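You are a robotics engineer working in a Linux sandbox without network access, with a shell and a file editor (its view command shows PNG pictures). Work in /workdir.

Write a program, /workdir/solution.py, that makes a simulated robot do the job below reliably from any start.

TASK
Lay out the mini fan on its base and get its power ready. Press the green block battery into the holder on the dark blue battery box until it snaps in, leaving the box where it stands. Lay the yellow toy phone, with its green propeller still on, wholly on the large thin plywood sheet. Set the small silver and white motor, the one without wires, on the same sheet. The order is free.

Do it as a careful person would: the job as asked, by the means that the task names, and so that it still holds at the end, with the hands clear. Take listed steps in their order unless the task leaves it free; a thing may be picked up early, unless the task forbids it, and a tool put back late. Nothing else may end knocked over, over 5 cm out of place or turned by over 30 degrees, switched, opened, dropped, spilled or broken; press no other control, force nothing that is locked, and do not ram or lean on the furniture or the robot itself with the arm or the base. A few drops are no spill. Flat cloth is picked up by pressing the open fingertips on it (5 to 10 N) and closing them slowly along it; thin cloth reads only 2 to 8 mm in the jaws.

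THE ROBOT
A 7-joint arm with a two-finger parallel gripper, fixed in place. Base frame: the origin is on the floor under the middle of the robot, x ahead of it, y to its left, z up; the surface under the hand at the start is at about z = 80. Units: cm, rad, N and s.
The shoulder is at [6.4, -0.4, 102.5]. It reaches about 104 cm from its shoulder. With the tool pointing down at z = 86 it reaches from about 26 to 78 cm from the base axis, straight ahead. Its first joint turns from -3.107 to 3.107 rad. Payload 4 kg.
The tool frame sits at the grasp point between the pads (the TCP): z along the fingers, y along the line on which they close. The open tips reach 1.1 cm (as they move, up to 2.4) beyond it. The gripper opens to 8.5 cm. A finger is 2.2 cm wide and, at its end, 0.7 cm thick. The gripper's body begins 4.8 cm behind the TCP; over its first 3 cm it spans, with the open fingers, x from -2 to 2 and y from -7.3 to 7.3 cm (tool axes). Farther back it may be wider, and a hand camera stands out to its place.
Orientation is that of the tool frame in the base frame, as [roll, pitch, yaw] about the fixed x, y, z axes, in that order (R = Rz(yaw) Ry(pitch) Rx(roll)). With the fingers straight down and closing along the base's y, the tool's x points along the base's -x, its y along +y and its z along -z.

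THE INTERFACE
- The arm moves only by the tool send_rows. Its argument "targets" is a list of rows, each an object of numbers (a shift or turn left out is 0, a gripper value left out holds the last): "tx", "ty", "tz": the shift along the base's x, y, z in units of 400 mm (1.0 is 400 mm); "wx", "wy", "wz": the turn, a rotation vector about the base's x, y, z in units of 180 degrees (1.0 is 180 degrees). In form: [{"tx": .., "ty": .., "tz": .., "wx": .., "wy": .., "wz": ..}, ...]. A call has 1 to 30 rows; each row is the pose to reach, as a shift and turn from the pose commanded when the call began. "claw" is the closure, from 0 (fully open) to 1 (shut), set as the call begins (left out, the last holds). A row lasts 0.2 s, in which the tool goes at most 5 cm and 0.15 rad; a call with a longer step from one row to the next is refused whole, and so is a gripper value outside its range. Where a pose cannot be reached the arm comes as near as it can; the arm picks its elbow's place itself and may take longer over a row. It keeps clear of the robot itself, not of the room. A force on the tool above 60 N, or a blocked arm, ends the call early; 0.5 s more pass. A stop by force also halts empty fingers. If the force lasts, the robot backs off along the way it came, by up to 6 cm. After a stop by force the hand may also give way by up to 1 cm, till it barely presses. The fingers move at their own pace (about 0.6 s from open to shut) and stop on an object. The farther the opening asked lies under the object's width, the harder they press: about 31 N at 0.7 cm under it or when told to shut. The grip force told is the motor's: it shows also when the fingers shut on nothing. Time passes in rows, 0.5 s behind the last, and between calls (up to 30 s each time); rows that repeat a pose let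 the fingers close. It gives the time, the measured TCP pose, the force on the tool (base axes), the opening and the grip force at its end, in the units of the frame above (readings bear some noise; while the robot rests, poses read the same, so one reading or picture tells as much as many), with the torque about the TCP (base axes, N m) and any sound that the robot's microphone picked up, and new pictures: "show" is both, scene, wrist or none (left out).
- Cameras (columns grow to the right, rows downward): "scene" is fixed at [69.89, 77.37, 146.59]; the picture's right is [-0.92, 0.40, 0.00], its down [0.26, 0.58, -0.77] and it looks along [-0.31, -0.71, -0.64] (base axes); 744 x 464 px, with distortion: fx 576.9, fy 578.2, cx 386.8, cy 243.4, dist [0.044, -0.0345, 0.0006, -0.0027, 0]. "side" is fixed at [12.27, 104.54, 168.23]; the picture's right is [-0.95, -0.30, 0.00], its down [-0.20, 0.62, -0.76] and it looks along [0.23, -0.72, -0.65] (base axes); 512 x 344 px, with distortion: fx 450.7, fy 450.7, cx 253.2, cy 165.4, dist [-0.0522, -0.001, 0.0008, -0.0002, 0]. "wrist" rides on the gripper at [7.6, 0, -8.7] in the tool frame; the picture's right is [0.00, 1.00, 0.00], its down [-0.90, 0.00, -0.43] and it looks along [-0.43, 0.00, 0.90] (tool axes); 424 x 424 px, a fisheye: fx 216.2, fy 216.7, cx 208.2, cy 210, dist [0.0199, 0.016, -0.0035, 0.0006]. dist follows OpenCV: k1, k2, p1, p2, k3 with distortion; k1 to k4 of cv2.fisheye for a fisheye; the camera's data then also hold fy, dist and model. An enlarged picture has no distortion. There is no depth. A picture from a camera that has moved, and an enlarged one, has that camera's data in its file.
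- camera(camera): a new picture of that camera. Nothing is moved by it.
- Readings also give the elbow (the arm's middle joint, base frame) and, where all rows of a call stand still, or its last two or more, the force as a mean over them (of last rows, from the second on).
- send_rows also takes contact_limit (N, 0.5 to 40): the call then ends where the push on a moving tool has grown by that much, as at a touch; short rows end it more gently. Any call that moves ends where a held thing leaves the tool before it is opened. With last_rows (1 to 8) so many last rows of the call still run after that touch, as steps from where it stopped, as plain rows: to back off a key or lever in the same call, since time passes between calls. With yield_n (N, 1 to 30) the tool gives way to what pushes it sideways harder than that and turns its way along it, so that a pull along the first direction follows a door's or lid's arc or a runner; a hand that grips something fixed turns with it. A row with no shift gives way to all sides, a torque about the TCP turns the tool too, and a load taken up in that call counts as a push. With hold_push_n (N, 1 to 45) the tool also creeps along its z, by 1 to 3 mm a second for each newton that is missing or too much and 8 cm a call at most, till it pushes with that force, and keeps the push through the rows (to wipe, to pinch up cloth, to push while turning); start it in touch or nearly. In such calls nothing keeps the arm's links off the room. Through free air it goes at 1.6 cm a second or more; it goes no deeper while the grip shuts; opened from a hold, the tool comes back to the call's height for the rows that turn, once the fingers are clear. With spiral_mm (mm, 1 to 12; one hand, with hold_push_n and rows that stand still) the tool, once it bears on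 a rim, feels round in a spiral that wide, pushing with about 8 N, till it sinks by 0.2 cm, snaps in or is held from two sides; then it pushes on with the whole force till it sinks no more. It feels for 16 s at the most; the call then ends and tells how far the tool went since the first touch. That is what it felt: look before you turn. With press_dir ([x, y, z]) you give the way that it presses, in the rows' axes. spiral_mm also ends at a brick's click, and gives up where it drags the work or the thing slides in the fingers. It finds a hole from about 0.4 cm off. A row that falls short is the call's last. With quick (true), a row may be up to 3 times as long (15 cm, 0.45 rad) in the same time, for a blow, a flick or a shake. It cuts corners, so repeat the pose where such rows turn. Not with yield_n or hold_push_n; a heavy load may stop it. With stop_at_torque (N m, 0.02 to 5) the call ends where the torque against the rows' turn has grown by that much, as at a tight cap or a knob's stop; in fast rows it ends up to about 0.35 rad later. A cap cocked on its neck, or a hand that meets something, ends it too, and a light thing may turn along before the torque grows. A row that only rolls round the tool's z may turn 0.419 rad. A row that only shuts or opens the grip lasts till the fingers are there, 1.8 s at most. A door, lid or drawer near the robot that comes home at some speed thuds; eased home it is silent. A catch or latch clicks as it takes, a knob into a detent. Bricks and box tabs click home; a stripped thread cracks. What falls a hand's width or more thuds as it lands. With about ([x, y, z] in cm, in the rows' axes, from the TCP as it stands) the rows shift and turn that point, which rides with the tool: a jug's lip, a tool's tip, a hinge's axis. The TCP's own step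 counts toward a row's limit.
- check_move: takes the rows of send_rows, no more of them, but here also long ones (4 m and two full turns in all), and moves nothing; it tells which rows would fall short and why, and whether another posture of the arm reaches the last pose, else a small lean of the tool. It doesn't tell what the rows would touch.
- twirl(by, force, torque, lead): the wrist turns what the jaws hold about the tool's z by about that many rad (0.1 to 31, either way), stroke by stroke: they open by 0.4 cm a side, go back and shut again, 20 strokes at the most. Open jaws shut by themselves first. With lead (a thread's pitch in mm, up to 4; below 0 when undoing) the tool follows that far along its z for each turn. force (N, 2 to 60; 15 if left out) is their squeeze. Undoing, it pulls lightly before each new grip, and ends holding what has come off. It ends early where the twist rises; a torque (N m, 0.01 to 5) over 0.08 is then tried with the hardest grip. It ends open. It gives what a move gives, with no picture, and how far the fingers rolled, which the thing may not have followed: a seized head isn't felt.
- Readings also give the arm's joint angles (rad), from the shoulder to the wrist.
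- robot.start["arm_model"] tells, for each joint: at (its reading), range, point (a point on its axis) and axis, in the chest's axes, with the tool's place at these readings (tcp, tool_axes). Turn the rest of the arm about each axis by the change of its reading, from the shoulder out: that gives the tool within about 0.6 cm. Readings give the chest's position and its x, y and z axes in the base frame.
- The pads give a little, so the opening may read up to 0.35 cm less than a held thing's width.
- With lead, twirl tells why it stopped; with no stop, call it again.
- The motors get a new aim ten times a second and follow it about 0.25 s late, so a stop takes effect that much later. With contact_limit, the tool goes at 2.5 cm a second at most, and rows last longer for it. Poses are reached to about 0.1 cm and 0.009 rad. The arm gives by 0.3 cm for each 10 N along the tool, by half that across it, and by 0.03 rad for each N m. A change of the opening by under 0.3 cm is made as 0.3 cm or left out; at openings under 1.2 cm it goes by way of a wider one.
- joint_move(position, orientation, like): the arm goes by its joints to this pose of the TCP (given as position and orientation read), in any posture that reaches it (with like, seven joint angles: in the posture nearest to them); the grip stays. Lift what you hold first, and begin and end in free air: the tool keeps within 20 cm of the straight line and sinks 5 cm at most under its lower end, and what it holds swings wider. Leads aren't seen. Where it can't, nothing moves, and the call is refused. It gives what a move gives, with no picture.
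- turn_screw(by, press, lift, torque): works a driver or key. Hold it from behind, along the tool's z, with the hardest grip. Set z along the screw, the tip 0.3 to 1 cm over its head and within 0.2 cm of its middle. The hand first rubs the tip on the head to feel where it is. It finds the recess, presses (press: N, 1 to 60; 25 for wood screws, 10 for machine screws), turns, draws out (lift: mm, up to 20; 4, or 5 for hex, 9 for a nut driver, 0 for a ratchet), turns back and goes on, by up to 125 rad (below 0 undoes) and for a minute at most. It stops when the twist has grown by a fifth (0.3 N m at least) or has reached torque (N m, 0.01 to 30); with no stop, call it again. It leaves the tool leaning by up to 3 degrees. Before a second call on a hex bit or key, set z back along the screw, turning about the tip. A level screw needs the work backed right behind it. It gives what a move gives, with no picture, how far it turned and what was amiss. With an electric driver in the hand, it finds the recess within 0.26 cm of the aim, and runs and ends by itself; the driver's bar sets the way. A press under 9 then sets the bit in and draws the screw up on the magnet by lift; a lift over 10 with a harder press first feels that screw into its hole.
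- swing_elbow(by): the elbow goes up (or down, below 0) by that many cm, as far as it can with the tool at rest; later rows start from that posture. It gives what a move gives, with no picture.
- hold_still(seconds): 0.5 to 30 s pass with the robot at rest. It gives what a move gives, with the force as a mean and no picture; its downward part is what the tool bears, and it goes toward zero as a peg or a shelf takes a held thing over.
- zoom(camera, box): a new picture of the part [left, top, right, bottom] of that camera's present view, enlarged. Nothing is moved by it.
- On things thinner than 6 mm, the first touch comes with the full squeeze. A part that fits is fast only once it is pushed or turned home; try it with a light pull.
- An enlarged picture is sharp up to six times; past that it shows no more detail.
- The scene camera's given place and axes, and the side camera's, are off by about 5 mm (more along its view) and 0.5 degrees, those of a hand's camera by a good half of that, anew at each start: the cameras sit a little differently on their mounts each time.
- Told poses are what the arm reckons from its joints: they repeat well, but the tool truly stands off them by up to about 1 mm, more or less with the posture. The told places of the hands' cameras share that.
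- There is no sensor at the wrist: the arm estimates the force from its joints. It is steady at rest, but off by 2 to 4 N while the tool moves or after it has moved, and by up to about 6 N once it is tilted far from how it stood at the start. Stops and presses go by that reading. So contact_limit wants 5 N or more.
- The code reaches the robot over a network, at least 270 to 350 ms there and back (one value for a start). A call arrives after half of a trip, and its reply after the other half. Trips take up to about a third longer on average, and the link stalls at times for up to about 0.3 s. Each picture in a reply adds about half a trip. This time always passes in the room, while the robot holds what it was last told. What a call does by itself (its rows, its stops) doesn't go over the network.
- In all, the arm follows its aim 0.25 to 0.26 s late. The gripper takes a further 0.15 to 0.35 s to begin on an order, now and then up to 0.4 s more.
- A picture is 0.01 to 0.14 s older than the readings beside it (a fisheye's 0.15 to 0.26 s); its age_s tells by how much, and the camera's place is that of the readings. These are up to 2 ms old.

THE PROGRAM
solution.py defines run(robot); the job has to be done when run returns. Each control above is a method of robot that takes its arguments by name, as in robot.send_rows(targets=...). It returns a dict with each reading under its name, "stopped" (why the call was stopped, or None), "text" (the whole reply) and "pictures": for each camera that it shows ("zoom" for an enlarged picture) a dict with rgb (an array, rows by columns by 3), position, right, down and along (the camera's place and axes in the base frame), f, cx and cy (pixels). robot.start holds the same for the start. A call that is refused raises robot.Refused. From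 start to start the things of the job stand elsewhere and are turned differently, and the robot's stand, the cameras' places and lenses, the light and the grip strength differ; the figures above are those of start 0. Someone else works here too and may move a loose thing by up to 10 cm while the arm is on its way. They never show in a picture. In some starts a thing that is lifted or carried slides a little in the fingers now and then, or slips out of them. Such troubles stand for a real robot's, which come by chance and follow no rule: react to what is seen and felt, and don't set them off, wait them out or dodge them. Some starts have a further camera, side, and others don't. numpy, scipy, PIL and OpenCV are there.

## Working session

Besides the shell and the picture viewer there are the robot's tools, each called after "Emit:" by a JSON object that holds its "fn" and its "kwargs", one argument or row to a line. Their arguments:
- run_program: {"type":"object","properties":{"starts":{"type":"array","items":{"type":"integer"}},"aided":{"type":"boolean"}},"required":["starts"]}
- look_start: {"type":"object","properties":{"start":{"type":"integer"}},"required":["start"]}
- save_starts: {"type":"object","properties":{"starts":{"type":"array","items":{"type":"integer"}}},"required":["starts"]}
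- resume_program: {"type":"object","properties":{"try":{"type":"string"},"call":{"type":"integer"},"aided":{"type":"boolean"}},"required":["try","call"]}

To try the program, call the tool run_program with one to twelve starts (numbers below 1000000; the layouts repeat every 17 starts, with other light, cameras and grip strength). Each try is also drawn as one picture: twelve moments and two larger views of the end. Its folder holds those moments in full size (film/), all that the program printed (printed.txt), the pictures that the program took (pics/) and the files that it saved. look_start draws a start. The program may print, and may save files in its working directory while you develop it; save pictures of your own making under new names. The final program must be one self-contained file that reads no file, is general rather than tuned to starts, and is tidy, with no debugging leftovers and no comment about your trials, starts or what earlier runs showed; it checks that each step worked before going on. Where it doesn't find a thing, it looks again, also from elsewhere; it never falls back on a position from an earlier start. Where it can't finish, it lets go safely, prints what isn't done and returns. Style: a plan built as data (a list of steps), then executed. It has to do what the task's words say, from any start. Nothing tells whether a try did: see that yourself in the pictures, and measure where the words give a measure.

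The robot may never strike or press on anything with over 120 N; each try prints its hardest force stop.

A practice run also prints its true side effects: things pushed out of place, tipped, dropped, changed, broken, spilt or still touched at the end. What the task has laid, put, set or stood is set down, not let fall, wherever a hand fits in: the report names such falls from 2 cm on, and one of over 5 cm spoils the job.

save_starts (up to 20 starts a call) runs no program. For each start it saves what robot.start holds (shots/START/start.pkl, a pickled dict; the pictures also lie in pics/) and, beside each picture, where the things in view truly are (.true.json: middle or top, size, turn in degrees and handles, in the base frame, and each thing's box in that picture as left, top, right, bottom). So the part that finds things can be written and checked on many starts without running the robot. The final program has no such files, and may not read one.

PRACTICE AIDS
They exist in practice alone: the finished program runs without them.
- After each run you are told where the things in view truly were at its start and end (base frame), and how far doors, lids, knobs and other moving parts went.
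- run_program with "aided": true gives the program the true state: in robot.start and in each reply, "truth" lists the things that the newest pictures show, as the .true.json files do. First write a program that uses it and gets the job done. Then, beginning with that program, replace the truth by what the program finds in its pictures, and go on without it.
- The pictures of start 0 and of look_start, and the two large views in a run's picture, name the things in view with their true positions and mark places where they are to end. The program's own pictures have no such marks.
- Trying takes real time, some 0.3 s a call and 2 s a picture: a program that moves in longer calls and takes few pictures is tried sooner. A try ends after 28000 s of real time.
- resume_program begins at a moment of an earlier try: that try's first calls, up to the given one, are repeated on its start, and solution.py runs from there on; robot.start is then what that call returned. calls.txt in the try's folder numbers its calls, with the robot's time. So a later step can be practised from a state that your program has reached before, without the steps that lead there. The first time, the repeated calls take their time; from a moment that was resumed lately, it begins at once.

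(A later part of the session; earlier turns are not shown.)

View /workdir/dev/o.png

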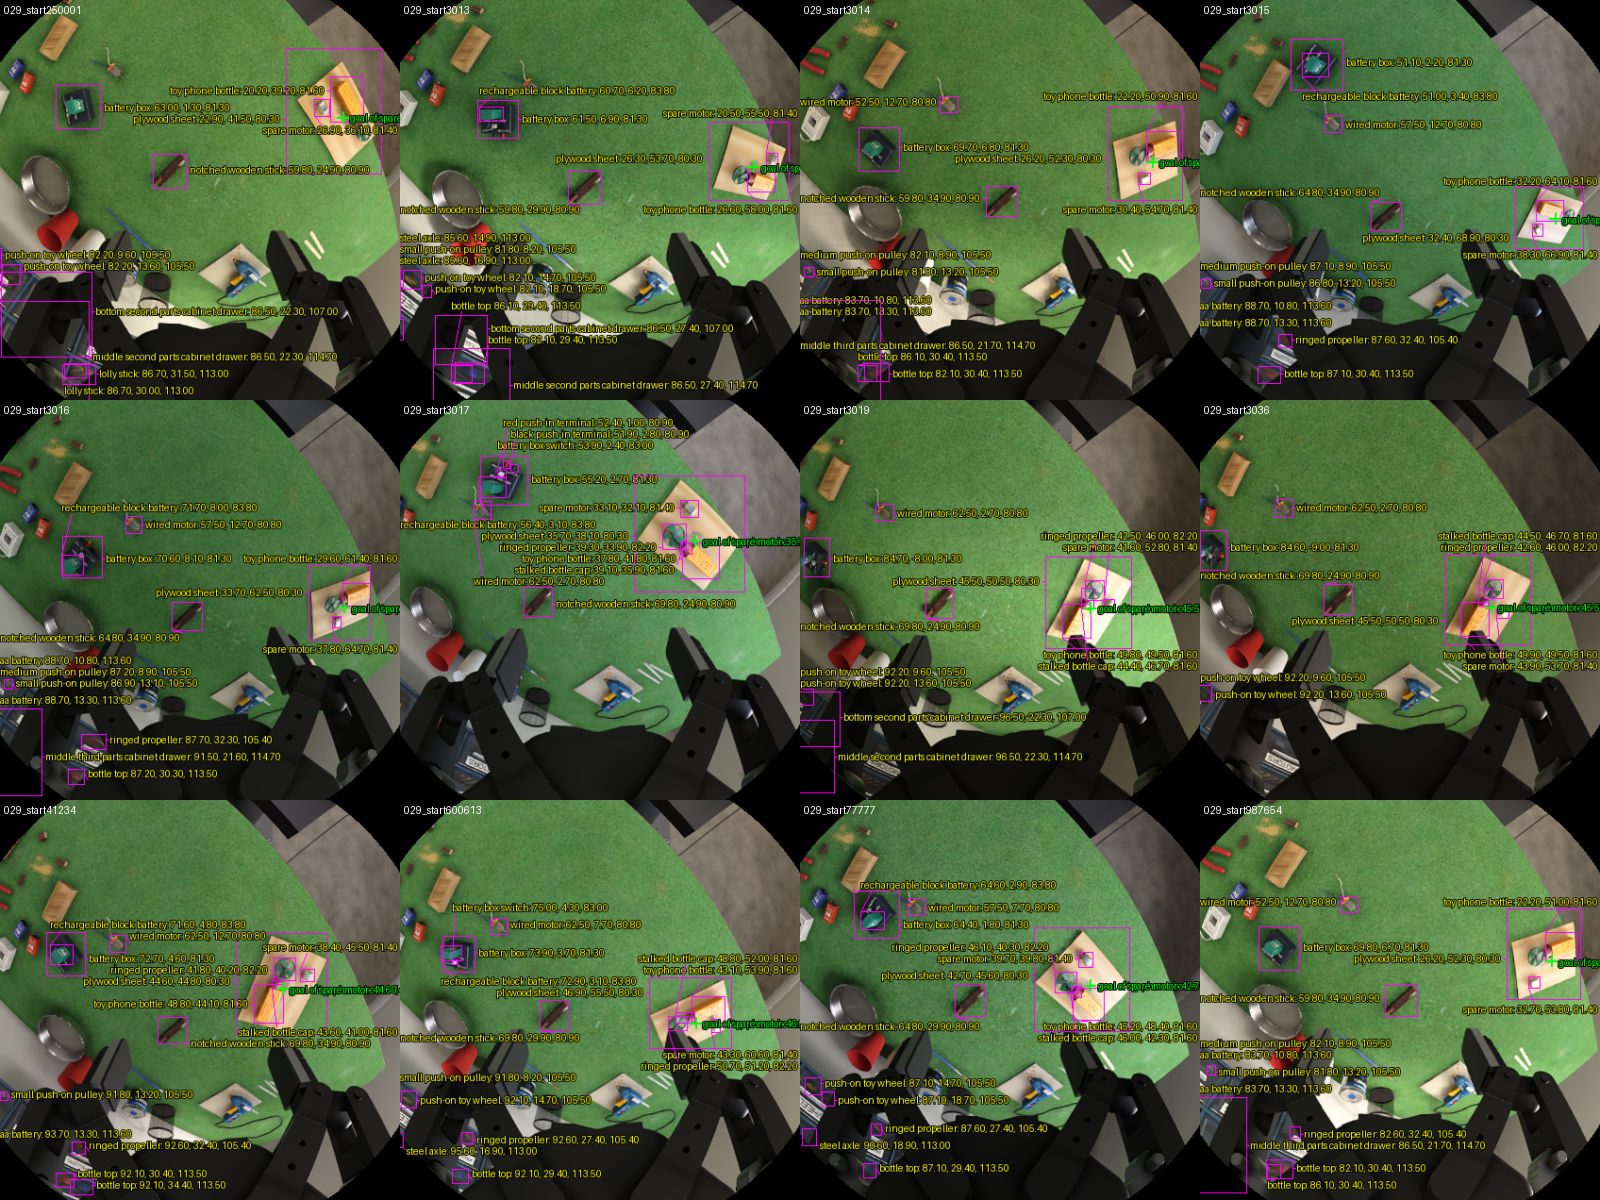

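```bash
cd /workdir && sed -n 1,500p solution.py
```

```text
"""Snap the block battery into its box and lay the toy phone and the spare motor on the sheet.

Lengths are in cm, angles in rad, forces in N. Everything is found with the hand's camera.
"""

import itertools
import math
from contextlib import suppress
from dataclasses import dataclass, replace
from functools import cached_property, partial
from typing import Callable

import cv2
import numpy as np
from scipy.optimize import least_squares
from scipy.spatial.transform import Rotation

UP = np.array([0.0, 0.0, 1.0])
FINGERS_DOWN = np.diag([-1.0, 1.0, -1.0])
FULL_OPENING = 8.5
TIP = 2.4  # how far the nearly shut fingertips reach beyond the TCP
FINGER_HALF_WIDTH = 1.1


class Setback(Exception):
    """Something did not go as planned; the step has to begin again with a fresh look."""


# --------------------------------------------------------------------------- geometry

def wrap(angle):
    return (angle + math.pi) % math.tau - math.pi


def about_z(angle):
    cos, sin = math.cos(angle), math.sin(angle)
    return np.array([[cos, -sin, 0.0], [sin, cos, 0.0], [0.0, 0.0, 1.0]])


def about_y(angle):
    cos, sin = math.cos(angle), math.sin(angle)
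    return np.array([[cos, 0.0, sin], [0.0, 1.0, 0.0], [-sin, 0.0, cos]])


def unit(vectors):
    return vectors / np.linalg.norm(vectors, axis=-1, keepdims=True)


def ramp(value, low, high):
    return np.clip((value - low) / (high - low), 0.0, 1.0)


def grid(half, cell):
    """A level square of points round the origin; x runs along the columns, y along the rows."""
    steps = np.arange(-math.ceil(half / cell), math.ceil(half / cell) + 1) * cell
    x, y = np.meshgrid(steps, steps)
    return np.stack([x, y, np.zeros_like(x)], axis=-1)


@dataclass(frozen=True, eq=False)
class Frame:
    """A place and an orientation; the columns of axes are the frame's own x, y and z."""
    origin: np.ndarray
    axes: np.ndarray

    @classmethod
    def level(cls, origin, yaw=0.0):
        return cls(np.array(origin, float), about_z(yaw))

    @classmethod
    def tool(cls, origin, heading, lean=0.0):
        """Fingers down, the camera behind them, their tips leaning by lean toward heading."""
        return cls(np.array(origin, float), about_z(heading) @ about_y(-lean) @ FINGERS_DOWN)

    @property
    def yaw(self):
        """The turn about the vertical, read from the y axis; for the tool it is the heading."""
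        return math.atan2(-self.axes[0, 1], self.axes[1, 1])

    @property
    def lean(self):
        fingers = about_z(-self.yaw) @ self.axes[:, 2]
        return math.atan2(fingers[0], -fingers[2])

    def __matmul__(self, other):
        return Frame(self.outward(other.origin), self.axes @ other.axes)

    def inverse(self):
        return Frame(-self.origin @ self.axes, self.axes.T)

    def outward(self, points):
        return self.origin + np.asarray(points) @ self.axes.T

    def inward(self, points):
        return (np.asarray(points) - self.origin) @ self.axes

    def moved(self, shift):
        return replace(self, origin=self.origin + shift)

    def toward(self, other, share):
        turn = Rotation.from_matrix(other.axes @ self.axes.T).as_rotvec()
        return Frame(self.origin + share * (other.origin - self.origin),
                     Rotation.from_rotvec(share * turn).as_matrix() @ self.axes)

    def distance(self, other):
        return float(np.linalg.norm(self.origin - other.origin))

    def angle(self, other):
        return float(Rotation.from_matrix(self.axes @ other.axes.T).magnitude())


# --------------------------------------------------------------------------- pictures

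MAT_TONE = np.array([0.6, 1.0, 0.52], np.float32)  # the green mat under white light


@dataclass(frozen=True, eq=False)
class View:
    """A picture of the hand's camera, with the camera's place and the gripper's state."""
    picture: dict
    tool: Frame
    opening: float
    mount: np.ndarray  # the camera's shift and turn from its told place, in its own axes

    @cached_property
    def camera(self):
        told = np.array([self.picture[axis] for axis in ("right", "down", "along")], float).T
        return Frame(np.array(self.picture["position"], float), told) @ Frame(
            self.mount[:3], Rotation.from_rotvec(self.mount[3:]).as_matrix())

    @cached_property
    def lens(self):
        picture = self.picture
        return (np.array([picture["f"], picture.get("fy", picture["f"])]),
                np.array([picture["cx"], picture["cy"]]))

    def project(self, points):
        focal, middle = self.lens
        local = self.camera.inward(points)
        side, depth = local[..., :2], local[..., 2:]
        if self.picture.get("model") != "fisheye":
            return middle + focal * side / np.maximum(depth, 1e-3)
        radius = np.linalg.norm(side, axis=-1, keepdims=True) + 1e-9
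        angle = np.arctan2(radius, depth)
        bent = angle * np.polyval([*self.picture["dist"][::-1], 1.0], angle ** 2)
        return middle + focal * side / radius * bent

    def rays(self, pixels):
        """The lines of sight of pixels of an enlarged picture."""
        focal, middle = self.lens
        side = (pixels - middle) / focal
        return np.concatenate([side, np.ones_like(side[..., :1])], -1) @ self.camera.axes.T

    def on_level(self, pixels, height):
        eye, rays = self.camera.origin, self.rays(pixels)
        return eye + rays * (height - eye[2]) / rays[..., 2:]

    def sample(self, image, points):
        pixels = self.project(points).astype(np.float32)
        return cv2.remap(image, pixels[..., 0], pixels[..., 1], cv2.INTER_LINEAR)

    def shows(self, points):
        """Which points lie in the picture and not behind the gripper."""
        pixels, size = self.project(points), np.array(self.picture["rgb"].shape[1::-1])
        shown = np.all((pixels > 1) & (pixels < size - 2), axis=-1)
        if self.picture.get("model") == "fisheye":
            shown &= np.linalg.norm(pixels - self.lens[1], axis=-1) < 1.06 * self.lens[0][0]
        eye = self.tool.inward(self.camera.origin)
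        sight = self.tool.inward(points) - eye
        tip = TIP + 0.25 - 1.3 * (self.opening / FULL_OPENING) ** 3
        shown &= np.arctan2(-sight[..., 0], sight[..., 2]) < 1.0  # farther over, the palm is in the way
        for face in (FINGER_HALF_WIDTH + 0.2, -FINGER_HALF_WIDTH - 0.2):
            share = (face - eye[0]) / np.minimum(sight[..., 0], -1e-6)
            aside = np.abs(eye[1] + share * sight[..., 1]) - self.opening / 2
            back = tip - (eye[2] + share * sight[..., 2])
            inner, outer = -0.25 - 0.5 * ramp(back, 3.0, 6.0), 1.3 + 6.0 * ramp(back, 1.0, 6.0)
            shown &= (share > 1) | (back < 0) | (aside < inner) | (aside > outer)
        return shown

    @cached_property
    def tone(self):
        """The colours, balanced and scaled so that the mat has MAT_TONE."""
        smooth = cv2.GaussianBlur(self.picture["rgb"].astype(np.float32), (0, 0), 0.7)
        red, green, blue = np.moveaxis(smooth, -1, 0)
        excess = (green - np.maximum(red, blue)) * (red > 0.8 * blue)
        felt = excess > np.maximum(0.13 * green, max(0.4 * np.percentile(excess, 99), 6.0))
        felt_colour = np.median(smooth[felt], axis=0) if felt.mean() > 0.01 else 125 * MAT_TONE
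        return smooth * (MAT_TONE / felt_colour).astype(np.float32)

    @cached_property
    def tints(self):
        """For each named colour, how well each pixel matches it, from 0 to 1."""
        red, green, blue = np.moveaxis(self.tone, -1, 0)
        high, low = self.tone.max(-1), self.tone.min(-1)
        scale = green + 0.08
        warmth = (red - blue) / (red + 0.08)
        glare, washed_out, _ = np.moveaxis(ramp(self.picture["rgb"].astype(np.float32), 195, 230), -1, 0)
        green_excess, blue_excess = (green - red) / scale, (blue - red) / scale
        teal = (ramp(blue_excess + 0.6 * green_excess, 0.25, 0.31) * ramp(green_excess, 0.2, 0.3)
                * ramp((green - blue) / scale, -0.12, -0.02) * ramp(green, 0.12, 0.2))
        mat = ramp((green - np.maximum(red, blue)) / scale, 0.1, 0.24) * (1 - teal) * (1 - glare)
        grey = ramp((high - low) / (high + 0.08), 0.31, 0.2) * (1 - mat)
        tan = ramp(warmth, 0.16, 0.26) * ramp(red, 0.7, 1.0)
        return {
            "mat": mat,
            "teal": teal,
            "teal or glint": np.maximum(teal, (1 - mat) * ramp(green, 0.85, 1.0) * ramp(green_excess, 0.0, 0.04)),
            "amber": ramp(warmth, 0.56, 0.66) * ramp(red / scale, 0.9, 1.05) * ramp(red, 0.4, 0.7),
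            "yellow": (ramp((green - blue) / scale + 0.04 * washed_out, 0.38, 0.46)
                       * np.maximum(ramp(red / scale, 0.85, 0.95) * ramp(red, 0.7, 1.1), glare)
                       * ramp(green / (red + 0.08), 0.35, 0.48)),
            "pink": ramp(blue / scale, 0.78, 0.92) * ramp(red / scale, 1.03, 1.15),
            "wood": np.maximum(tan, glare) * (1 - mat),
            "metal": grey * ramp(high, 0.22, 0.36),
            "steel": grey * ramp(high, 0.22, 0.36) * ramp(low, 1.5, 1.1),
            "white": grey * ramp(low, 0.8, 1.15),
            "navy": ramp(green, 0.95, 0.7) * ramp(blue / (high + 0.01), 0.62, 0.78) * (1 - teal),
        }


# --------------------------------------------------------------------------- finding by outline

@dataclass(frozen=True)
class Patch:
    """A rectangle of a thing's top view, or a rim round it, that should or shouldn't have a tint."""
    tint: str
    weight: float
    length: float
    width: float
    x: float = 0.0
    y: float = 0.0
    rim: float = 0.0

    def cover(self, points, cell):
        along = np.abs(points[..., 0] - self.x) - self.length / 2
        across = np.abs(points[..., 1] - self.y) - self.width / 2

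        def within(margin):
            return ramp(margin - along, -cell / 2, cell / 2) * ramp(margin - across, -cell / 2, cell / 2)

        inside = within(self.rim) - within(0.0) if self.rim else within(0.0)
        return inside / inside.sum()


@dataclass(frozen=True)
class Thing:
    """What a thing looks like from above. Its frame lies over the middle of its body."""
    name: str
    size: tuple  # of the body, along its x, y and z
    span: tuple  # x from, x to and half the width of the whole thing
    level: float  # how high its frame lies over what it rests on
    cell: float  # the detail needed to make it out
    sure: float  # the score that it reaches in a close picture
    patches: tuple
    turns: int = 24

    @property
    def radius(self):
        return math.hypot(max(map(abs, self.span[:2])), self.span[2])

    @property
    def corners(self):
        rear, front, side = self.span
        return np.array([[x, y, 0.0] for x in (rear, front) for y in (-side, side)])


def printed(*words):
    """Patches for white words on a dark ground, each given as (length, height, x, y)."""
    return tuple(Patch("white", sign / len(words), *word, rim=rim)
                 for word in words for sign, rim in ((1.0, 0.0), (-1.0, 0.2)))


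SHEET = Thing("plywood sheet", (20.0, 15.0, 0.6), (-10.0, 10.0, 7.5), 0.6, 0.6, 0.6, (
    Patch("wood", 0.5, 20.0, 15.0), Patch("mat", -0.5, 20.0, 15.0),
    Patch("wood", -0.5, 20.0, 15.0, rim=2.0), Patch("mat", 0.5, 20.0, 15.0, rim=2.0)))
PHONE = Thing("toy phone", (8.3, 3.4, 2.1), (-4.3, 11.0, 2.3), 1.05, 0.35, 0.5, (
    Patch("yellow", 0.65, 8.3, 3.4), Patch("yellow", -0.5, 8.3, 3.4, rim=0.9),
    Patch("pink", 0.15, 1.3, 1.7, x=5.3), Patch("teal", 0.3, 3.6, 3.6, x=8.6)))
PHONE_ON_EDGE = replace(PHONE, level=1.8, patches=(
    Patch("yellow", 0.6, 8.3, 2.3), Patch("yellow", -0.5, 8.5, 2.5, rim=0.9),
    Patch("pink", 0.15, 1.3, 1.7, x=5.3), Patch("teal", 0.25, 3.6, 2.2, x=8.6)))
MOTOR = Thing("spare motor", (2.7, 2.0, 1.6), (-1.5, 2.3, 1.0), 0.8, 0.2, 0.6, (
    Patch("metal", 0.7, 2.6, 1.9), Patch("metal", -0.7, 2.8, 2.1, rim=0.7),
    Patch("white", 0.25, 0.55, 1.7, x=-1.0), Patch("metal", 0.15, 0.7, 0.2, x=1.9),
    Patch("amber", -9.0, 4.6, 4.6), Patch("metal", -1.2, 4.8, 3.5, rim=1.0)))
MOTOR_ON_SHEET = replace(MOTOR, patches=(
    Patch("metal", 0.4, 2.6, 1.9), Patch("wood", -0.4, 1.9, 1.9, x=0.35), Patch("wood", 0.4, 2.8, 2.1, rim=0.7),
    Patch("steel", -0.4, 2.8, 2.1, rim=0.7), Patch("white", 0.2, 0.55, 1.7, x=-1.0)))
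BOX = Thing("battery box", (6.6, 5.7, 2.6), (-3.3, 3.3, 2.85), 2.6, 0.4, 0.3, (
    Patch("navy", 0.8, 6.6, 5.7), Patch("navy", -0.6, 7.6, 6.7, rim=1.5),
    Patch("mat", 0.3, 7.6, 6.7, rim=1.5)))
BOX_PRINT = replace(BOX, cell=0.1, turns=72, patches=printed(
    (1.2, 0.45, -1.76, -0.31), (1.32, 0.45, 1.64, -0.31), (1.3, 0.39, -2.25, -2.23),
    (1.39, 0.33, 2.185, -2.215), (0.86, 0.24, -1.01, -2.04)))
BATTERY = Thing("block battery", (2.62, 1.71, 4.5), (-2.0, 2.0, 2.0), 2.0, 0.25, 0.6, (
    Patch("teal", 1.0, 2.4, 1.7), Patch("pink", -12.0, 9.0, 9.0),
    Patch("teal", -1.0, 8.0, 4.6, rim=1.0)))


def match(thing, view, centre, half, cell, yaws):
    """How well the thing fits at each point round centre, and at which of the yaws it does so."""
    reach = max(math.hypot(abs(patch.x) + patch.length / 2 + patch.rim,
                           abs(patch.y) + patch.width / 2 + patch.rim) for patch in thing.patches)
    margin = math.ceil(reach / cell)
    points = centre + grid(half + margin * cell, cell)
    shown = view.shows(points)
    seen = {tint: view.sample(view.tints[tint], points) * shown
            for tint in {patch.tint for patch in thing.patches}}
    stencil = grid((margin - 0.5) * cell, cell)
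    inner = np.s_[margin:-margin, margin:-margin]
    scores = []
    for yaw in yaws:
        turned = stencil @ about_z(yaw)
        kernels = dict.fromkeys(seen, 0.0)
        for patch in thing.patches:
            kernels[patch.tint] = kernels[patch.tint] + patch.weight * patch.cover(turned, cell)
        scores.append(sum(cv2.filter2D(seen[tint], -1, kernels[tint])[inner] for tint in seen))
    return points[inner], np.max(scores, axis=0), np.asarray(yaws)[np.argmax(scores, axis=0)]


def sightings(thing, view, centre, half, count=1):
    """The best few (score, frame) of the thing within half of centre, at the height of centre."""
    all_round = np.linspace(0.0, math.tau, thing.turns, endpoint=False)
    points, scores, yaws = match(thing, view, centre, half, thing.cell, all_round)
    found = []
    for _ in range(count):
        best = np.unravel_index(scores.argmax(), scores.shape)
        found.append((float(scores[best]), Frame.level(points[best], yaws[best])))
        scores[np.linalg.norm(points - points[best], axis=-1) < 1.5 * thing.radius] = -1.0
    return found


def outline_fit(thing, view, centre, half):
    """The score and the exact frame of a flat-lying thing near centre."""
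    (_, rough), = sightings(thing, view, centre, half)
    points, scores, yaws = match(thing, view, rough.origin, 3 * thing.cell, thing.cell / 4,
                                 rough.yaw + np.linspace(-1.0, 1.0, 21) * math.tau / thing.turns)
    weights = np.maximum(scores - scores.max() + 0.02, 0.0)
    return float(scores.max()), Frame.level(
        np.tensordot(weights, points, 2) / weights.sum(), np.average(yaws, weights=weights))


# --------------------------------------------------------------------------- the battery's shape

BATTERY_ROUNDING = 0.2
TERMINAL_LENGTH = 0.33  # the terminals stand out from the body's -z face
LARGE_PRINT = (0.45, 1.35)  # where along z the boldest lines of the label run
BATTERY_FOOT = BATTERY.size[2] / 2 + TERMINAL_LENGTH
BATTERY_CORNERS = np.array(list(itertools.product((-1, 1), repeat=3))) * (
    np.array(BATTERY.size) / 2 - BATTERY_ROUNDING)
UPRIGHT, ON_FACE, ON_EDGE = np.eye(3), np.roll(np.eye(3), 1, axis=0), about_y(math.pi / 2)
PROPPED = [about_y(slope) @ ON_FACE for slope in (-0.6, 0.6)]  # with the terminals down or up
COMPASS = np.array([about_z(angle)[:2, 0] for angle in np.linspace(0.0, math.tau, 60, endpoint=False)])


def teal_corners(eye):
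    """The corners that bound the teal outline, seen from a point; the terminals' face is black."""
    facing = unit(eye - BATTERY_CORNERS) * np.sign(BATTERY_CORNERS)
    black = (BATTERY_CORNERS[:, 2] < 0) & (facing[:, 2] > 0) & (facing[:, :2].max(axis=1) < 0.12)
    return BATTERY_CORNERS[~black]


class Silhouette:
    """The shape of a tint nearest to a point, described by how far it extends in some directions."""

    def __init__(self, view, near, tint="teal", directions=COMPASS):
        self.view, self.directions = view, directions
        self.pixel = float(view.camera.inward(near)[2] / view.lens[0][0])

        def brush(radius):
            return cv2.getStructuringElement(cv2.MORPH_ELLIPSE, (int(radius / self.pixel) * 2 + 1,) * 2)

        def outlines(mask):
            return cv2.findContours(mask, cv2.RETR_EXTERNAL, cv2.CHAIN_APPROX_SIMPLE)[0]

        solid = cv2.morphologyEx((view.tints[tint] > 0.5).astype(np.uint8), cv2.MORPH_CLOSE, brush(0.1))
        cv2.drawContours(solid, outlines(solid), -1, 1, cv2.FILLED)
        shapes = [shape for shape in outlines(cv2.morphologyEx(solid, cv2.MORPH_OPEN, brush(0.2)))
                  if cv2.contourArea(shape) * self.pixel ** 2 > 2.0]
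        spot = tuple(view.project(near).tolist())
        nearest = max(shapes, key=lambda shape: cv2.pointPolygonTest(shape, spot, True), default=None)
        self.rim = None if nearest is None else nearest[:, 0]

    def misfit(self, battery, floor):
        """How far the battery's outline at this frame lies from the shape, where it is above floor."""
        corners = battery.outward(teal_corners(battery.inward(self.view.camera.origin)))
        radius = BATTERY_ROUNDING * self.view.lens[0][0] / self.view.camera.inward(corners)[:, 2:]
        expected = self.view.project(corners) @ self.directions.T + radius
        found = (self.rim @ self.directions.T).max(axis=0) + 0.5
        return (expected.max(axis=0) - found) * self.pixel * (corners[expected.argmax(axis=0), 2] > floor)

    def fit(self, frame_of, guess, doubt=math.inf, floor=-math.inf):
        """The score and frame for the values that match best; doubt is how far they may stray."""
        if self.rim is None:
            return 0.0, frame_of(guess)

        def residuals(values):
            return np.r_[self.misfit(frame_of(values), floor) / 0.04, (values - guess) / doubt]

        battery = frame_of(least_squares(residuals, guess, loss="soft_l1", max_nfev=30).x)
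        return 1.0 - 3.0 * float(np.abs(self.misfit(battery, floor)).mean()), battery


def resting(stance, ground, place):
    """The battery's frame in a stance on the ground, at a place given as x, y and yaw."""
    height = BATTERY_FOOT if stance is UPRIGHT else np.abs(stance[2]) @ BATTERY.size / 2
    return Frame(np.r_[place[:2], ground + height], about_z(place[2]) @ stance)


def leaning(stance, ground, values):
    """As resting, for a battery propped on something: three more values lift and tilt it."""
    battery = resting(stance, ground, values)
    tilt = Rotation.from_rotvec([*values[4:], 0.0]).as_matrix()
    return Frame(battery.origin + values[3] * UP, tilt @ battery.axes)


def can_lean(view, ground, battery):
    """Whether the battery slants, reaches the ground and has something beside it to lean on."""
    lowest = battery.outward(BATTERY_CORNERS)[:, 2].min() - BATTERY_ROUNDING
    ring = np.r_[battery.origin[:2], ground + 1.2] + 3.2 * np.pad(COMPASS, [(0, 0), (0, 1)])[None]
    beside = view.shows(ring) & (view.sample(view.tints["mat"] + view.tints["teal"], ring) < 0.5)
    return 0.17 < abs(battery.axes[2, 2]) < 0.95 and -0.7 < lowest - ground < 1.1 and beside.mean() > 0.04


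def is_upright(battery):
    return battery.axes[2, 2] > 0.95


def right_way_round(view, battery):
    """The fallen battery's frame, turned if need be so that its terminals are at its -z end.

    Its large print lies in the other half, and just past the other end there is nothing but mat.
    """
    eye = unit(battery.inward(view.camera.origin))
    _, face, end = np.sign(eye) * BATTERY.size / 2
    strip = grid(0.1, 0.02)[..., [0, 2, 1]] * [9.5, 0.0, 1.0]

    def plain(y, z):
        return view.sample(view.tints["teal"] + view.tints["mat"], battery.outward(strip + [0.0, y, z])).mean()

    by_print = ramp(abs(eye[1]), 0.15, 0.3) * sum(plain(face, -z) - plain(face, z) for z in LARGE_PRINT)
    by_end = np.sign(end) * (plain(0.0, 1.07 * end) - 0.7)
    return battery if by_print + by_end > 0 else replace(battery, axes=battery.axes @ about_y(math.pi))


def loose_battery_fit(view, near, ground):
    """The score and frame of the battery as it stands, lies or leans on something."""
    shapes = [Silhouette(view, near, tint) for tint in ("teal", "teal or glint")]
    guesses = [(shape, view.on_level((shape.rim.min(axis=0) + shape.rim.max(axis=0)) / 2, ground + 1.6)[:2])
               for shape in shapes if shape.rim is not None]
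    fits = [(0.0, Frame.level(near))] + [
        shape.fit(partial(resting, stance, ground), np.r_[spot, yaw])
        for shape, spot in guesses for stance in (UPRIGHT, ON_FACE, ON_EDGE) for yaw in np.arange(8) * math.pi / 4]
    if max(score for score, _ in fits) < 0.85:
        for (shape, spot), stance, yaw in itertools.product(guesses, PROPPED, range(6)):
            score, battery = shape.fit(partial(leaning, stance, ground), np.r_[spot, yaw, 0.0, 0.0, 0.0],
                                       np.array([math.inf] * 3 + [0.15, 0.2, 0.2]))
            if can_lean(view, ground, battery):
                fits.append((score - 0.12, battery))
    score, battery = max(fits, key=lambda fit: fit[0])
    return score, battery if is_upright(battery) else right_way_round(view, battery)


def held_battery_fit(view, hold, doubt):
    """The score and the battery's frame in the tool's, from the edge of its foot.

    The rest of its outline is no guide, as the pads mirror it. doubt is how far it may have
    shifted ahead, aside and up.
    """
    battery = view.tool @ hold
    shape = Silhouette(view, battery.origin, directions=COMPASS[COMPASS[:, 1] < -0.4])
    score, battery = shape.fit(
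        lambda shift: battery.moved(about_z(view.tool.yaw) @ shift), np.zeros(3), np.array(doubt))
    return score, view.tool.inverse() @ battery


# --------------------------------------------------------------------------- calibration on the felt

FELT_CELL = 0.05


def felt_grain(view, points):
    green = cv2.GaussianBlur(view.picture["rgb"][..., 1].astype(np.float32), (0, 0), 0.7)
    flat = view.sample(green, points)
    shade = cv2.GaussianBlur(flat, (0, 0), 6.0)
    return (cv2.GaussianBlur(flat, (0, 0), 1.0) - shade) / (shade + 5.0)


def parabola_peak(before, best, after):
    return 0.5 * (before - after) / (before - 2 * best + after)


def felt_matches(first, second, centre, patch=16, stray=26):
    """The pixels at which two views show the same specks of the felt, as two arrays."""
    points = centre + grid(6.0, FELT_CELL)
    known, other = felt_grain(first, points), felt_grain(second, points)
    wide = patch + stray
    pairs = []
    for row, column in itertools.product(range(wide, len(points) - wide, 14), repeat=2):
        scores = cv2.matchTemplate(
```

```bash
cd /workdir && ls dev | head -100; ls runs | tail -30; ls runs/029_start3036 2>/dev/null; cat runs/029_start3036/printed.txt; cat runs/029_start3036/calls.txt | head -90
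```

```text
base.py
boxims.pkl
boxref.npy
collect1.py
data.py
e40.py
e41.py
e42.py
e43.py
e44.py
e45.py
e46.py
ed.py
ends.py
hook.py
lib.py
mont.py
motion0.py
mounts.pkl
o.png
src_ctx4
src_ctx5
src_ctx6a
stats.py
summ.py
t1.py
t10.py
t11.py
t12.py
t2.py
t20.py
t21.py
t22.py
t23.py
t24.py
t25.py
t26.py
t27.py
t28.py
t29.py
t3.py
t30.py
t31.py
t32.py
t33.py
t34.py
t35.py
t36.py
t4.py
t40.py
t41.py
t42.py
t5.py
t50.py
t51.py
t52.py
t53.py
t6.py
t7.py
t8.py
t9.py
unused.py
v.py
vis0.py
027_start2105
027_start2106
027_start2107
027_start2110
027_start2111
027_start2112
028_start3001
028_start3002
028_start3003
028_start3004
028_start3005
028_start3006
028_start3007
028_start3008
028_start3009
028_start3010
028_start3011
028_start3012
029_start250001
029_start3013
029_start3014
029_start3015
029_start3016
029_start3017
029_start3019
029_start3036
029_start41234
029_start600613
029_start77777
029_start987654
calls.txt
film
film.png
pics
printed.txt
solution.py
1 3.3 s send_rows
2 21.5 s joint_move
3 22.5 s send_rows
4 22.8 s camera
5 26.6 s send_rows
6 26.9 s camera
7 29.5 s send_rows
8 29.8 s camera
9 34.4 s send_rows
10 34.8 s zoom
11 36.5 s send_rows
12 36.8 s zoom
13 40.7 s send_rows
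14 41.0 s zoom
15 44.2 s send_rows
16 44.5 s zoom
17 46.4 s send_rows
18 46.7 s zoom
19 51.3 s send_rows
20 51.6 s zoom
21 57.6 s send_rows
22 57.9 s zoom
23 62.9 s send_rows
24 63.2 s zoom
25 66.2 s send_rows
26 66.5 s zoom
27 68.0 s send_rows
28 68.3 s zoom
29 71.2 s send_rows
30 72.2 s send_rows
31 74.6 s send_rows
32 76.6 s send_rows
33 77.0 s zoom
34 78.4 s send_rows
35 81.9 s send_rows
36 82.2 s zoom
37 84.4 s send_rows
38 84.8 s zoom
39 87.3 s send_rows
40 87.7 s zoom
41 88.8 s send_rows
42 92.5 s send_rows
43 95.0 s send_rows
44 104.9 s send_rows
45 107.5 s send_rows
46 109.4 s send_rows
47 111.2 s send_rows
48 112.6 s send_rows
49 114.7 s send_rows
50 120.5 s send_rows
51 121.8 s send_rows
52 122.0 s zoom
53 126.2 s send_rows
54 126.5 s zoom
55 129.8 s send_rows
56 130.1 s zoom
57 133.3 s send_rows
58 133.6 s zoom
59 136.8 s send_rows
60 137.9 s send_rows
61 140.3 s send_rows
62 142.1 s send_rows
63 143.3 s send_rows
64 146.6 s send_rows
65 146.9 s camera
66 148.1 s send_rows
67 151.5 s send_rows
68 153.3 s send_rows
69 155.1 s send_rows
70 156.9 s send_rows
71 158.9 s send_rows
72 160.6 s send_rows
73 160.9 s zoom
74 163.2 s send_rows
75 163.5 s zoom
76 166.1 s send_rows
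77 166.4 s zoom
78 172.5 s send_rows
79 172.9 s zoom
80 176.0 s send_rows
81 176.3 s zoom
82 178.0 s send_rows
83 178.3 s zoom
84 180.8 s send_rows
85 181.8 s send_rows
86 184.2 s send_rows
87 186.1 s send_rows
88 187.5 s send_rows
89 191.5 s send_rows
90 191.8 s camera
```

```bash
cd /workdir && sed -n 500,960p solution.py
```

```text
        scores = cv2.matchTemplate(
            other[row - wide:row + wide + 1, column - wide:column + wide + 1],
            known[row - patch:row + patch + 1, column - patch:column + patch + 1], cv2.TM_CCOEFF_NORMED)
        y, x = np.unravel_index(scores.argmax(), scores.shape)
        if scores[y, x] > 0.55 and 0 < min(x, y) and max(x, y) < 2 * stray:
            shift = [x - stray + parabola_peak(*scores[y, x - 1:x + 2]),
                     y - stray + parabola_peak(*scores[y - 1:y + 2, x]), 0.0]
            point = points[row, column]
            pairs.append((first.project(point), second.project(point + FELT_CELL * np.array(shift))))
    return np.reshape(pairs, (-1, 2, 2)).transpose(1, 0, 2)


def calibration(views, centre):
    """The camera's mount and the table's height at which all views of the felt agree."""
    matches = [felt_matches(views[0], view, centre) for view in views[1:]]
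    if sum(len(pixels) > 15 for pixels, _ in matches) < len(matches) - 1:
        raise Setback("the views of the felt do not match")

    def residuals(values):
        mount, table, wobbles = values[:6], centre[2] + values[6], values[7:].reshape(-1, 3)

        def on_table(index, pixels):
            wobble = wobbles[index]
            return (replace(views[index], mount=mount).on_level(pixels, table - wobble[2]) + wobble)[:, :2]

        gaps = [on_table(0, first) - on_table(index, second)
                for index, (first, second) in enumerate(matches, 1)]
        return np.r_[np.concatenate(gaps).ravel() / 0.03, wobbles.ravel() / 0.03,
                     mount[:3] / 0.3, mount[3:] / 0.006, values[6] / 0.3]

    values = least_squares(residuals, np.zeros(7 + 3 * len(views)), loss="soft_l1", x_scale="jac").x
    return values[:6], centre[2] + values[6]


# --------------------------------------------------------------------------- the arm and its camera

CLEAR = 8.0  # an empty hand travels with all its parts this high over the table
CABINET_DEPTH = 17.0  # a wall cabinet hangs over so much of the back of the bench ...
CABINET_HEIGHT = 22.5  # ... this high over it
FINGERTIPS = np.array([[x, 0.0, TIP] for x in (-FINGER_HALF_WIDTH, FINGER_HALF_WIDTH)])
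HAND = np.array(  # points on the gripper's body, its cameras and the wrist, in the tool's frame
    [[x, y, z] for x in (-2.0, 2.0) for y in (-7.3, 7.3) for z in (-4.8, -8.0)]
    + [[x, y, z] for x in (-6.5, 9.2) for y in (-2.0, 2.0) for z in (-8.0, -11.5)]
    + [[9.0, y, z] for y in (-4.5, 4.5) for z in (-15.0, -19.0)]
    + [[4.8 * x, 4.8 * y, -z] for x, y in COMPASS[::5] for z in range(12, 37, 3)])


def best(options, complaint):
    """The choice with the lowest cost among (cost, choice); an infinite cost rules it out."""
    cost, choice = min(options, key=lambda option: option[0], default=(math.inf, None))
    if cost == math.inf:
        raise Setback(complaint)
    return choice


class Arm:
    """Moves the tool along straight lines, and knows which poses are within easy reach."""

    def __init__(self, robot):
        self.robot, self.reading = robot, robot.start
        model = robot.start["arm_model"]
        joints = np.array(model["point"])
        self.shoulder = robot.start["chest position"] + np.r_[joints[0, :2], joints[1, 2]]
        self.upper_arm, self.forearm, self.hand = np.linalg.norm(
            np.diff([joints[1], joints[3], joints[5], model["tcp"]], axis=0), axis=1)
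        self.table = 80.0
        self.bench_back = math.inf
        self.sounds = ""
        self.aim = self.pose  # the pose last commanded, which the next rows start from

    def call(self, control, **arguments):
        try:
            reply = getattr(self.robot, control)(**arguments)
        except self.robot.Refused as refusal:
            raise Setback(f"{control} was refused: {refusal}") from refusal
        self.reading = {**self.reading, **reply}
        self.sounds += str(reply.get("heard") or "")
        return reply

    @property
    def pose(self):
        return Frame(np.array(self.reading["position"], float),
                     Rotation.from_euler("xyz", self.reading["orientation"]).as_matrix())

    @property
    def opening(self):
        return self.reading["gripper_width"]

    @property
    def upward_force(self):
        return self.reading["wrist_force"][2]

    @property
    def strayed(self):
        """Whether the elbow or the wrist has drifted far from the posture that posture() describes."""
        joints = self.reading["joint angles"]
        return abs(joints[2]) > 1.1 or joints[5] < 0.0

    def posture(self, pose):
        """Reach and bearing of the wrist, its twist (0 at the joint's stop) and its bend, elbow up."""
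        fingers = pose.axes[:, 2]
        span = pose.origin - self.hand * fingers - self.shoulder
        reach, bearing = np.linalg.norm(span), math.atan2(span[1], span[0])
        cosine = (reach ** 2 + self.forearm ** 2 - self.upper_arm ** 2) / (2 * reach * self.forearm)
        slope = math.asin(span[2] / reach) - math.acos(np.clip(cosine, -1.0, 1.0))
        forearm = about_z(bearing) @ [math.cos(slope), 0.0, math.sin(slope)] @ pose.axes
        return reach, bearing, math.atan2(-forearm[1], -forearm[0]) % math.tau, math.acos(forearm[2])

    def strain(self, pose):
        """0 for an easy pose, more near a limit of the arm or the room, infinite beyond one."""
        reach, _, twist, bend = self.posture(pose)
        x, _, z = pose.outward(HAND).T
        to_cabinet = np.maximum(self.bench_back - CABINET_DEPTH - x, self.table + CABINET_HEIGHT - z)
        slack = np.array([(self.upper_arm + self.forearm - 1.2 - reach) / 5.0, (reach - 26.0) / 6.0,
                          (abs(wrap(twist)) - 0.17) / 0.4, (2.0 - bend) / 0.3,
                          (z.min() - self.table - 1.0) / 4.0, to_cabinet.min() / 3.0])
        return math.inf if slack.min() < 0 else float(np.sum((1 - np.minimum(slack, 1)) ** 2))

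    def effort(self, pose):
        """A small cost for the turn that it takes to come to the pose."""
        return 0.05 * abs(self.posture(pose)[2] - self.posture(self.pose)[2])

    def cleared(self, pose):
        """The pose, raised if need be so that the hand passes over all things on the bench."""
        lowest = pose.outward(np.vstack([HAND, FINGERTIPS]))[:, 2].min()
        return pose.moved(max(self.table + CLEAR - lowest, 0.0) * UP)

    def line(self, start, goal, step=4.0):
        """The rows' poses from start to goal, turning the way that avoids the wrist's stop."""
        _, old_bearing, old_twist, _ = self.posture(start)
        _, new_bearing, new_twist, _ = self.posture(goal)
        about = new_twist - old_twist + new_bearing - old_bearing
        spin = wrap(goal.yaw - start.yaw)
        if abs(spin) > 0.3:
            spin = about + wrap(spin - about)
        tilt = Rotation.from_matrix((about_z(spin) @ start.axes).T @ goal.axes).as_rotvec()
        rows = math.ceil(max(start.distance(goal) / step, (abs(spin) + np.linalg.norm(tilt)) / 0.14, 1))
        return [Frame(start.origin + share * (goal.origin - start.origin),
                      about_z(share * spin) @ start.axes @ Rotation.from_rotvec(share * tilt).as_matrix())
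                for share in np.linspace(0.0, 1.0, rows + 1)[1:]]

    def route(self, goal, step=4.0):
        """A line to the goal, or if that is too hard a detour that turns at an easy distance."""
        start = self.pose

        def drawn_in(pose, radius):
            outward = (pose.origin - self.shoulder) * [1.0, 1.0, 0.0]
            return pose.moved(radius * unit(outward) - outward)

        def through(*stops):
            return [pose for leg in itertools.pairwise([start, *stops, goal]) for pose in self.line(*leg, step)]

        routes = [through()] + [through(drawn_in(start, radius), drawn_in(goal, radius)) for radius in (56, 46)]
        return min(routes, key=lambda poses: (sum(self.strain(pose) == math.inf for pose in poses), len(poses)))

    def follow(self, poses, **options):
        """Sends the poses as rows; tells why the arm stopped early, or None."""
        for first in range(0, len(poses), 20):
            part = poses[first:first + 20]
            rows = [np.r_[(pose.origin - self.aim.origin) / 40.0,
                          Rotation.from_matrix(pose.axes @ self.aim.axes.T).as_rotvec() / math.pi] for pose in part]
            stopped = self.call("send_rows", **options, targets=[
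                dict(zip(("tx", "ty", "tz", "wx", "wy", "wz"), row.tolist())) for row in rows])["stopped"]
            gap, turn = self.pose.distance(part[-1]), self.pose.angle(part[-1])
            arrived = not stopped and gap < 0.25 and turn < 0.02
            self.aim = part[-1].toward(self.pose, 0.3) if arrived else self.pose
            if stopped or gap > 1.5 or turn > 0.1:
                return stopped or "the arm fell short of its goal"
        return None

    def trace(self, poses):
        """Moves through free air along the poses."""
        stopped = self.follow(poses)
        if stopped:
            raise Setback(stopped)

    def go(self, goal, step=4.0):
        self.trace(self.route(goal, step))

    def shift(self, offset, step=2.0, **options):
        return self.follow(self.line(self.aim, self.aim.moved(offset), step), **options)

    def feel_down(self, height, step, force=6.0):
        """Lowers the TCP to the height or until it meets the force; tells how far it stayed above."""
        self.shift((height - self.aim.origin[2]) * UP, step, contact_limit=force)
        return self.pose.origin[2] - height

    def touch(self, height, force):
        """Feels for something that is expected at the height of the TCP; tells how much higher it is."""
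        return self.feel_down(height - 1.2, 0.15, force) - 1.2

    def feel_for_hole(self, force):
        """Feels round on a rim in a small spiral, and pushes down with the force once it sinks."""
        self.call("send_rows", targets=[{}] * 10, hold_push_n=force, spiral_mm=4.0, press_dir=[0.0, 0.0, -1.0])
        self.aim = self.pose

    def rise(self):
        climb = self.cleared(self.pose).origin - self.pose.origin
        if climb[2] > 0.5:
            self.shift(climb)

    def travel(self, goal):
        self.rise()
        self.go(goal)

    def set_opening(self, opening):
        claw = float(np.clip(1.0 - opening / FULL_OPENING, 0.0, 1.0))
        self.call("send_rows", targets=[{}] * 3, claw=claw)

    def unfold(self, goals):
        """Goes by the joints to the first goal with a way there, into the posture of posture()."""
        for goal in goals:
            _, bearing, twist, _ = self.posture(goal)
            with suppress(Setback):
                self.call("joint_move", position=goal.origin.tolist(),
                          orientation=Rotation.from_matrix(goal.axes).as_euler("xyz").tolist(),
                          like=[bearing, 0.45, 0.0, 1.15, 0.0, 1.55, twist - math.pi])
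                self.aim = self.pose
                return


class Camera:
    """The hand's camera."""

    def __init__(self, arm):
        self.arm = arm
        self.mount = np.zeros(6)
        self.first = self.view_of("wrist")
        self.offset = self.first.tool.inward(self.first.camera.origin)

    def view_of(self, name):
        return View(self.arm.reading["pictures"][name], self.arm.pose, self.arm.opening, self.mount)

    def wide_view(self):
        self.arm.call("camera", camera="wrist")
        return self.view_of("wrist")

    def close_view(self, point, radius):
        """An enlarged picture of what lies within the radius of the point."""
        local = self.arm.pose.inward(point)
        size = np.array(self.first.picture["rgb"].shape[1::-1])
        half = self.first.lens[0][0] * math.atan(radius / np.linalg.norm(local - self.offset))
        half = int(np.clip(half, 30, 0.4 * size.min()))
        middle = np.clip(self.first.project(self.first.tool.outward(local)), half, size - half).astype(int)
        self.arm.call("zoom", camera="wrist", box=np.r_[middle - half, middle + half].tolist())
        return self.view_of("zoom")

    def aimed(self, point, heading, lean, distance, tilt):
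        """The tool's pose from which the camera sees the point at this distance and tilt."""
        eye = point + distance * about_z(heading) @ [-math.sin(tilt), 0.0, math.cos(tilt)]
        pose = Frame.tool(eye, heading, lean)
        return self.arm.cleared(pose.moved(-pose.axes @ self.offset))

    def vantage(self, point, distance, tilt, from_elsewhere):
        """An easy pose for a look at the point, if asked from another side than the present one."""
        arm = self.arm
        options = []
        for turn in np.linspace(0.0, math.tau, 16, endpoint=False):
            for lean in (0.0, 0.15, 0.3, 0.5, 0.7, -0.2):
                pose = self.aimed(point, arm.pose.yaw + turn, lean, distance, tilt + 0.7 * lean)
                same_side = from_elsewhere and math.cos(turn) > 0.2
                options.append((arm.strain(pose) + arm.effort(pose) + abs(lean) + same_side, pose))
        return best(options, "there is no pose from which to look")


# --------------------------------------------------------------------------- keeping track of things

OVERVIEWS = (  # TCP and heading of poses that show the whole bench, and others for a second look
    [((54, -12, 112), 0.2), ((52, 25, 112), 0.8), ((35, 49, 111), 1.35)],
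    [((28, 56, 106), 2.2), ((50, 40, 106), 2.0), ((58, 8, 106), 1.5), ((44, -18, 106), 1.0)])


def margin_on(sheet, thing, frame):
    """How far the thing's outline keeps inside the edges of the sheet."""
    corners = sheet.inward(frame.outward(thing.corners))[:, :2]
    return float((np.array(SHEET.size[:2]) / 2 - np.abs(corners)).min())


def distance_to(thing, frame, points):
    """How far the nearest of the points lies from the thing, seen from above."""
    local = frame.inward(points)[..., :2]
    nearest = np.clip(local, thing.corners[0, :2], thing.corners[-1, :2])
    return float(np.linalg.norm(local - nearest, axis=-1).min())


class Bench:
    """Where the things were last seen, and how to find them again."""

    def __init__(self, arm, camera):
        self.arm, self.camera = arm, camera
        self.places = {}
        self.overview = []
        self.last_view = None
        self.missed = False  # whether the last look failed
        self.calibrated = False

    def unfold_arm(self):
        """Brings the empty arm into its usual posture, high over the bench."""
        goals = [Frame.tool(*pose) for pose in OVERVIEWS[0][:2]]
        if self.arm.pose.origin[2] < self.arm.table + 25.0:
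            with suppress(Setback):
                self.arm.travel(goals[0])
        self.arm.unfold(2 * goals)

    def look_round(self, overview):
        views = []
        for origin, heading in overview:
            self.arm.travel(Frame.tool(origin, heading))
            views.append(self.camera.wide_view())
        self.overview = views

    def bare_mat(self, points):
        """For each point, whether any picture of the overview shows bare mat there."""
        return np.any([view.shows(points) & (view.sample(view.tints["mat"], points) > 0.5)
                       for view in self.overview], axis=0)

    def free_spot(self, radius):
        """The middle of a bare piece of the mat within easy reach."""
        points = grid(40.0, 0.5) + [50.0, 0.0, self.arm.table]
        room = 0.5 * cv2.distanceTransform(self.bare_mat(points).astype(np.uint8), cv2.DIST_L2, 5)
        costs = np.linalg.norm(points[..., :2] - [42.0, 0.0], axis=-1) + 10 * np.maximum(radius - room, 0)
        return points[np.unravel_index(costs.argmin(), costs.shape)]

    def survey(self):
        """Takes the overview, finds the back of the bench and calibrates the camera on the felt."""
        arm, camera = self.arm, self.camera
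        self.unfold_arm()
        self.look_round(OVERVIEWS[0])
        points = grid(50.0, 0.5) + [75.0, 0.0, arm.table]
        mat = points[0, self.bare_mat(points).sum(axis=0) > 20, 0]
        if not len(mat):
            raise Setback("the mat on the bench was not seen")
        arm.bench_back = mat.max()
        spot = self.free_spot(6.5)
        bearing = math.atan2(*(spot - arm.shoulder)[1::-1])
        views = []
        for twist, *aim in ((0.4, 0.0, 22, 0.2), (0.4, 0.4, 30, 0.55), (1.9, 0.0, 30, 0.4),
                            (3.4, 0.0, 21, 0.0), (3.4, -0.45, 26, 0.0), (1.9, -0.4, 23, -0.15)):
            arm.travel(camera.aimed(spot, bearing + twist, *aim))
            views.append(camera.close_view(spot, 6.5))
        camera.mount, arm.table = calibration(views, spot)
        self.overview = [replace(view, mount=camera.mount) for view in self.overview]
        self.calibrated = True

    def crowding(self, tool):
        """A cost for those parts of a slanting hand that hang low over other things."""
        parts = tool.outward(HAND)
        low = parts[parts[:, 2] < self.arm.table + 5.5] * [1.0, 1.0, 0.0] + self.arm.table * UP
        if not len(low):
            return 0.0
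        return 12.0 * float(np.mean(~self.bare_mat(low[:, None] + grid(2.0, 1.0).reshape(-1, 3))))

    def is_over(self, thing, point, within=0.5):
        return thing in self.places and distance_to(thing, self.places[thing], point) < within

    def looks(self, thing, near):
        """The ways in which the thing may show at this place."""
        if thing is MOTOR and self.is_over(SHEET, near, 1.5):
            return MOTOR, MOTOR_ON_SHEET
        return {PHONE: (PHONE, PHONE_ON_EDGE), BOX: (BOX_PRINT,)}.get(thing, (thing,))

    def sight(self, thing, near, half=3.0):
        """Looks for the thing near a point from where the hand is; gives its frame or None."""
        table = self.arm.table
        ground = table + SHEET.size[2] * (thing is not SHEET and self.is_over(SHEET, near))
        near = np.r_[near[:2], ground + thing.level]
        view = self.last_view = self.camera.close_view(near, thing.radius + half)
        if thing is BATTERY:
            fits = [loose_battery_fit(view, near, ground)]
            if self.is_over(BOX, near, half):
                score, frame = loose_battery_fit(view, near, table + BOX.size[2])
                fits.append((score * self.is_over(BOX, frame.origin, 1.0), frame))
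        else:
            fits = []
            for look in self.looks(thing, near):
                higher = (look.level - thing.level) * UP
                score, frame = outline_fit(look, view, near + higher, half)
                fits.append((score, frame.moved(-higher)))
        score, frame = max(fits, key=lambda fit: fit[0])
        known = thing in self.places and self.places[thing].distance(frame) < 1.0
        self.missed = score < thing.sure * (0.7 if known else 1.0)
        if self.missed:
            return None
        self.places[thing] = frame
        return frame

    def inspect(self, thing, near):
        """Goes for a close look at the point; gives the thing's frame or None."""
        tilt = 0.4 if thing is BATTERY else 0.15 + 0.15 * self.missed
        self.arm.travel(self.camera.vantage(near, 16.0 + 1.1 * thing.radius, tilt, self.missed))
        return self.sight(thing, near)

    def leads(self, thing, views, half):
        """The likeliest places of the thing within reach in these wide pictures, the best first."""
        found = [sighting for view in views for sighting in sightings(
            thing, view, np.r_[view.tool.origin[:2], self.arm.table + thing.level], half, count=4)]
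        spots = []
        for score, frame in sorted(found, key=lambda sighting: -sighting[0]):
            spot = frame.origin
            within = np.linalg.norm(spot - self.arm.shoulder) < 92 and 18 < spot[0] < self.arm.bench_back - 10
            if score > 0.7 * thing.sure and within and all(np.linalg.norm(spot - seen) > 3 for seen in spots):
                spots.append(spot)
        return spots[:3]

    def places_to_try(self, thing):
        if thing in self.places:
            yield self.places[thing].origin
        else:
            yield from self.leads(thing, self.overview, 40.0)[:1]
        yield from self.leads(thing, [self.camera.wide_view()], 25.0)[:2]
        for overview in OVERVIEWS:
            self.look_round(overview)
            yield from self.leads(thing, self.overview, 40.0)

    def find(self, thing):
        """The thing's frame from a close look: where it was, round about there, or anywhere."""
        for spot in self.places_to_try(thing):
            with suppress(Setback):
                if self.inspect(thing, spot):
                    return self.places[thing]
        raise Setback(f"the {thing.name} was not found")


# --------------------------------------------------------------------------- picking up and setting down

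GAP = 0.7  # between an open pad and the thing
GIVE = 0.03  # how far the arm yields for each newton
SLIDE = 2.2  # how far a load may have slid down between the fingers
LEANS = (0.0, -0.17, 0.17, -0.35, 0.35)


@dataclass(frozen=True)
class Grasp:
    tool: Frame
    width: float
    cost: float
    blind: bool = False  # on the way there the camera is too low for a good look

    @classmethod
    def at(cls, contact, tip_height, heading, lean, width, cost=0.0):
        """The pads on both sides of the contact point, their lowest corner at tip_height."""
        tool = Frame.tool(contact, heading, lean)
        depth = (contact[2] - tip_height - FINGER_HALF_WIDTH * abs(math.sin(lean))) / math.cos(lean)
        return cls(tool.moved((depth - TIP) * tool.axes[:, 2]), width, cost + 2.0 * abs(lean))

    def clutter(self, view, harmless):
        """The share of the room for the open fingertips in which the view shows none of these tints."""
        along, aside = np.meshgrid(np.linspace(-1.4, 1.4, 9), np.linspace(0.5, GAP + 1.0, 6) + self.width / 2)
        finger = np.stack([along, aside, np.zeros_like(along)], axis=-1)
        between = Frame.level(self.tool.outward([0.0, 0.0, TIP]) + 0.4 * UP, self.tool.yaw)
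        points = between.outward(np.concatenate([finger, -finger]))
        other = 1.0 - np.max([view.sample(view.tints[tint], points) for tint in harmless], axis=0)
        return float(np.mean(other * view.shows(points)))


@dataclass(frozen=True)
class Load:
    """A thing in the hand."""
    thing: Thing
    width: float
    source: Frame  # the thing's frame where it was picked up
```

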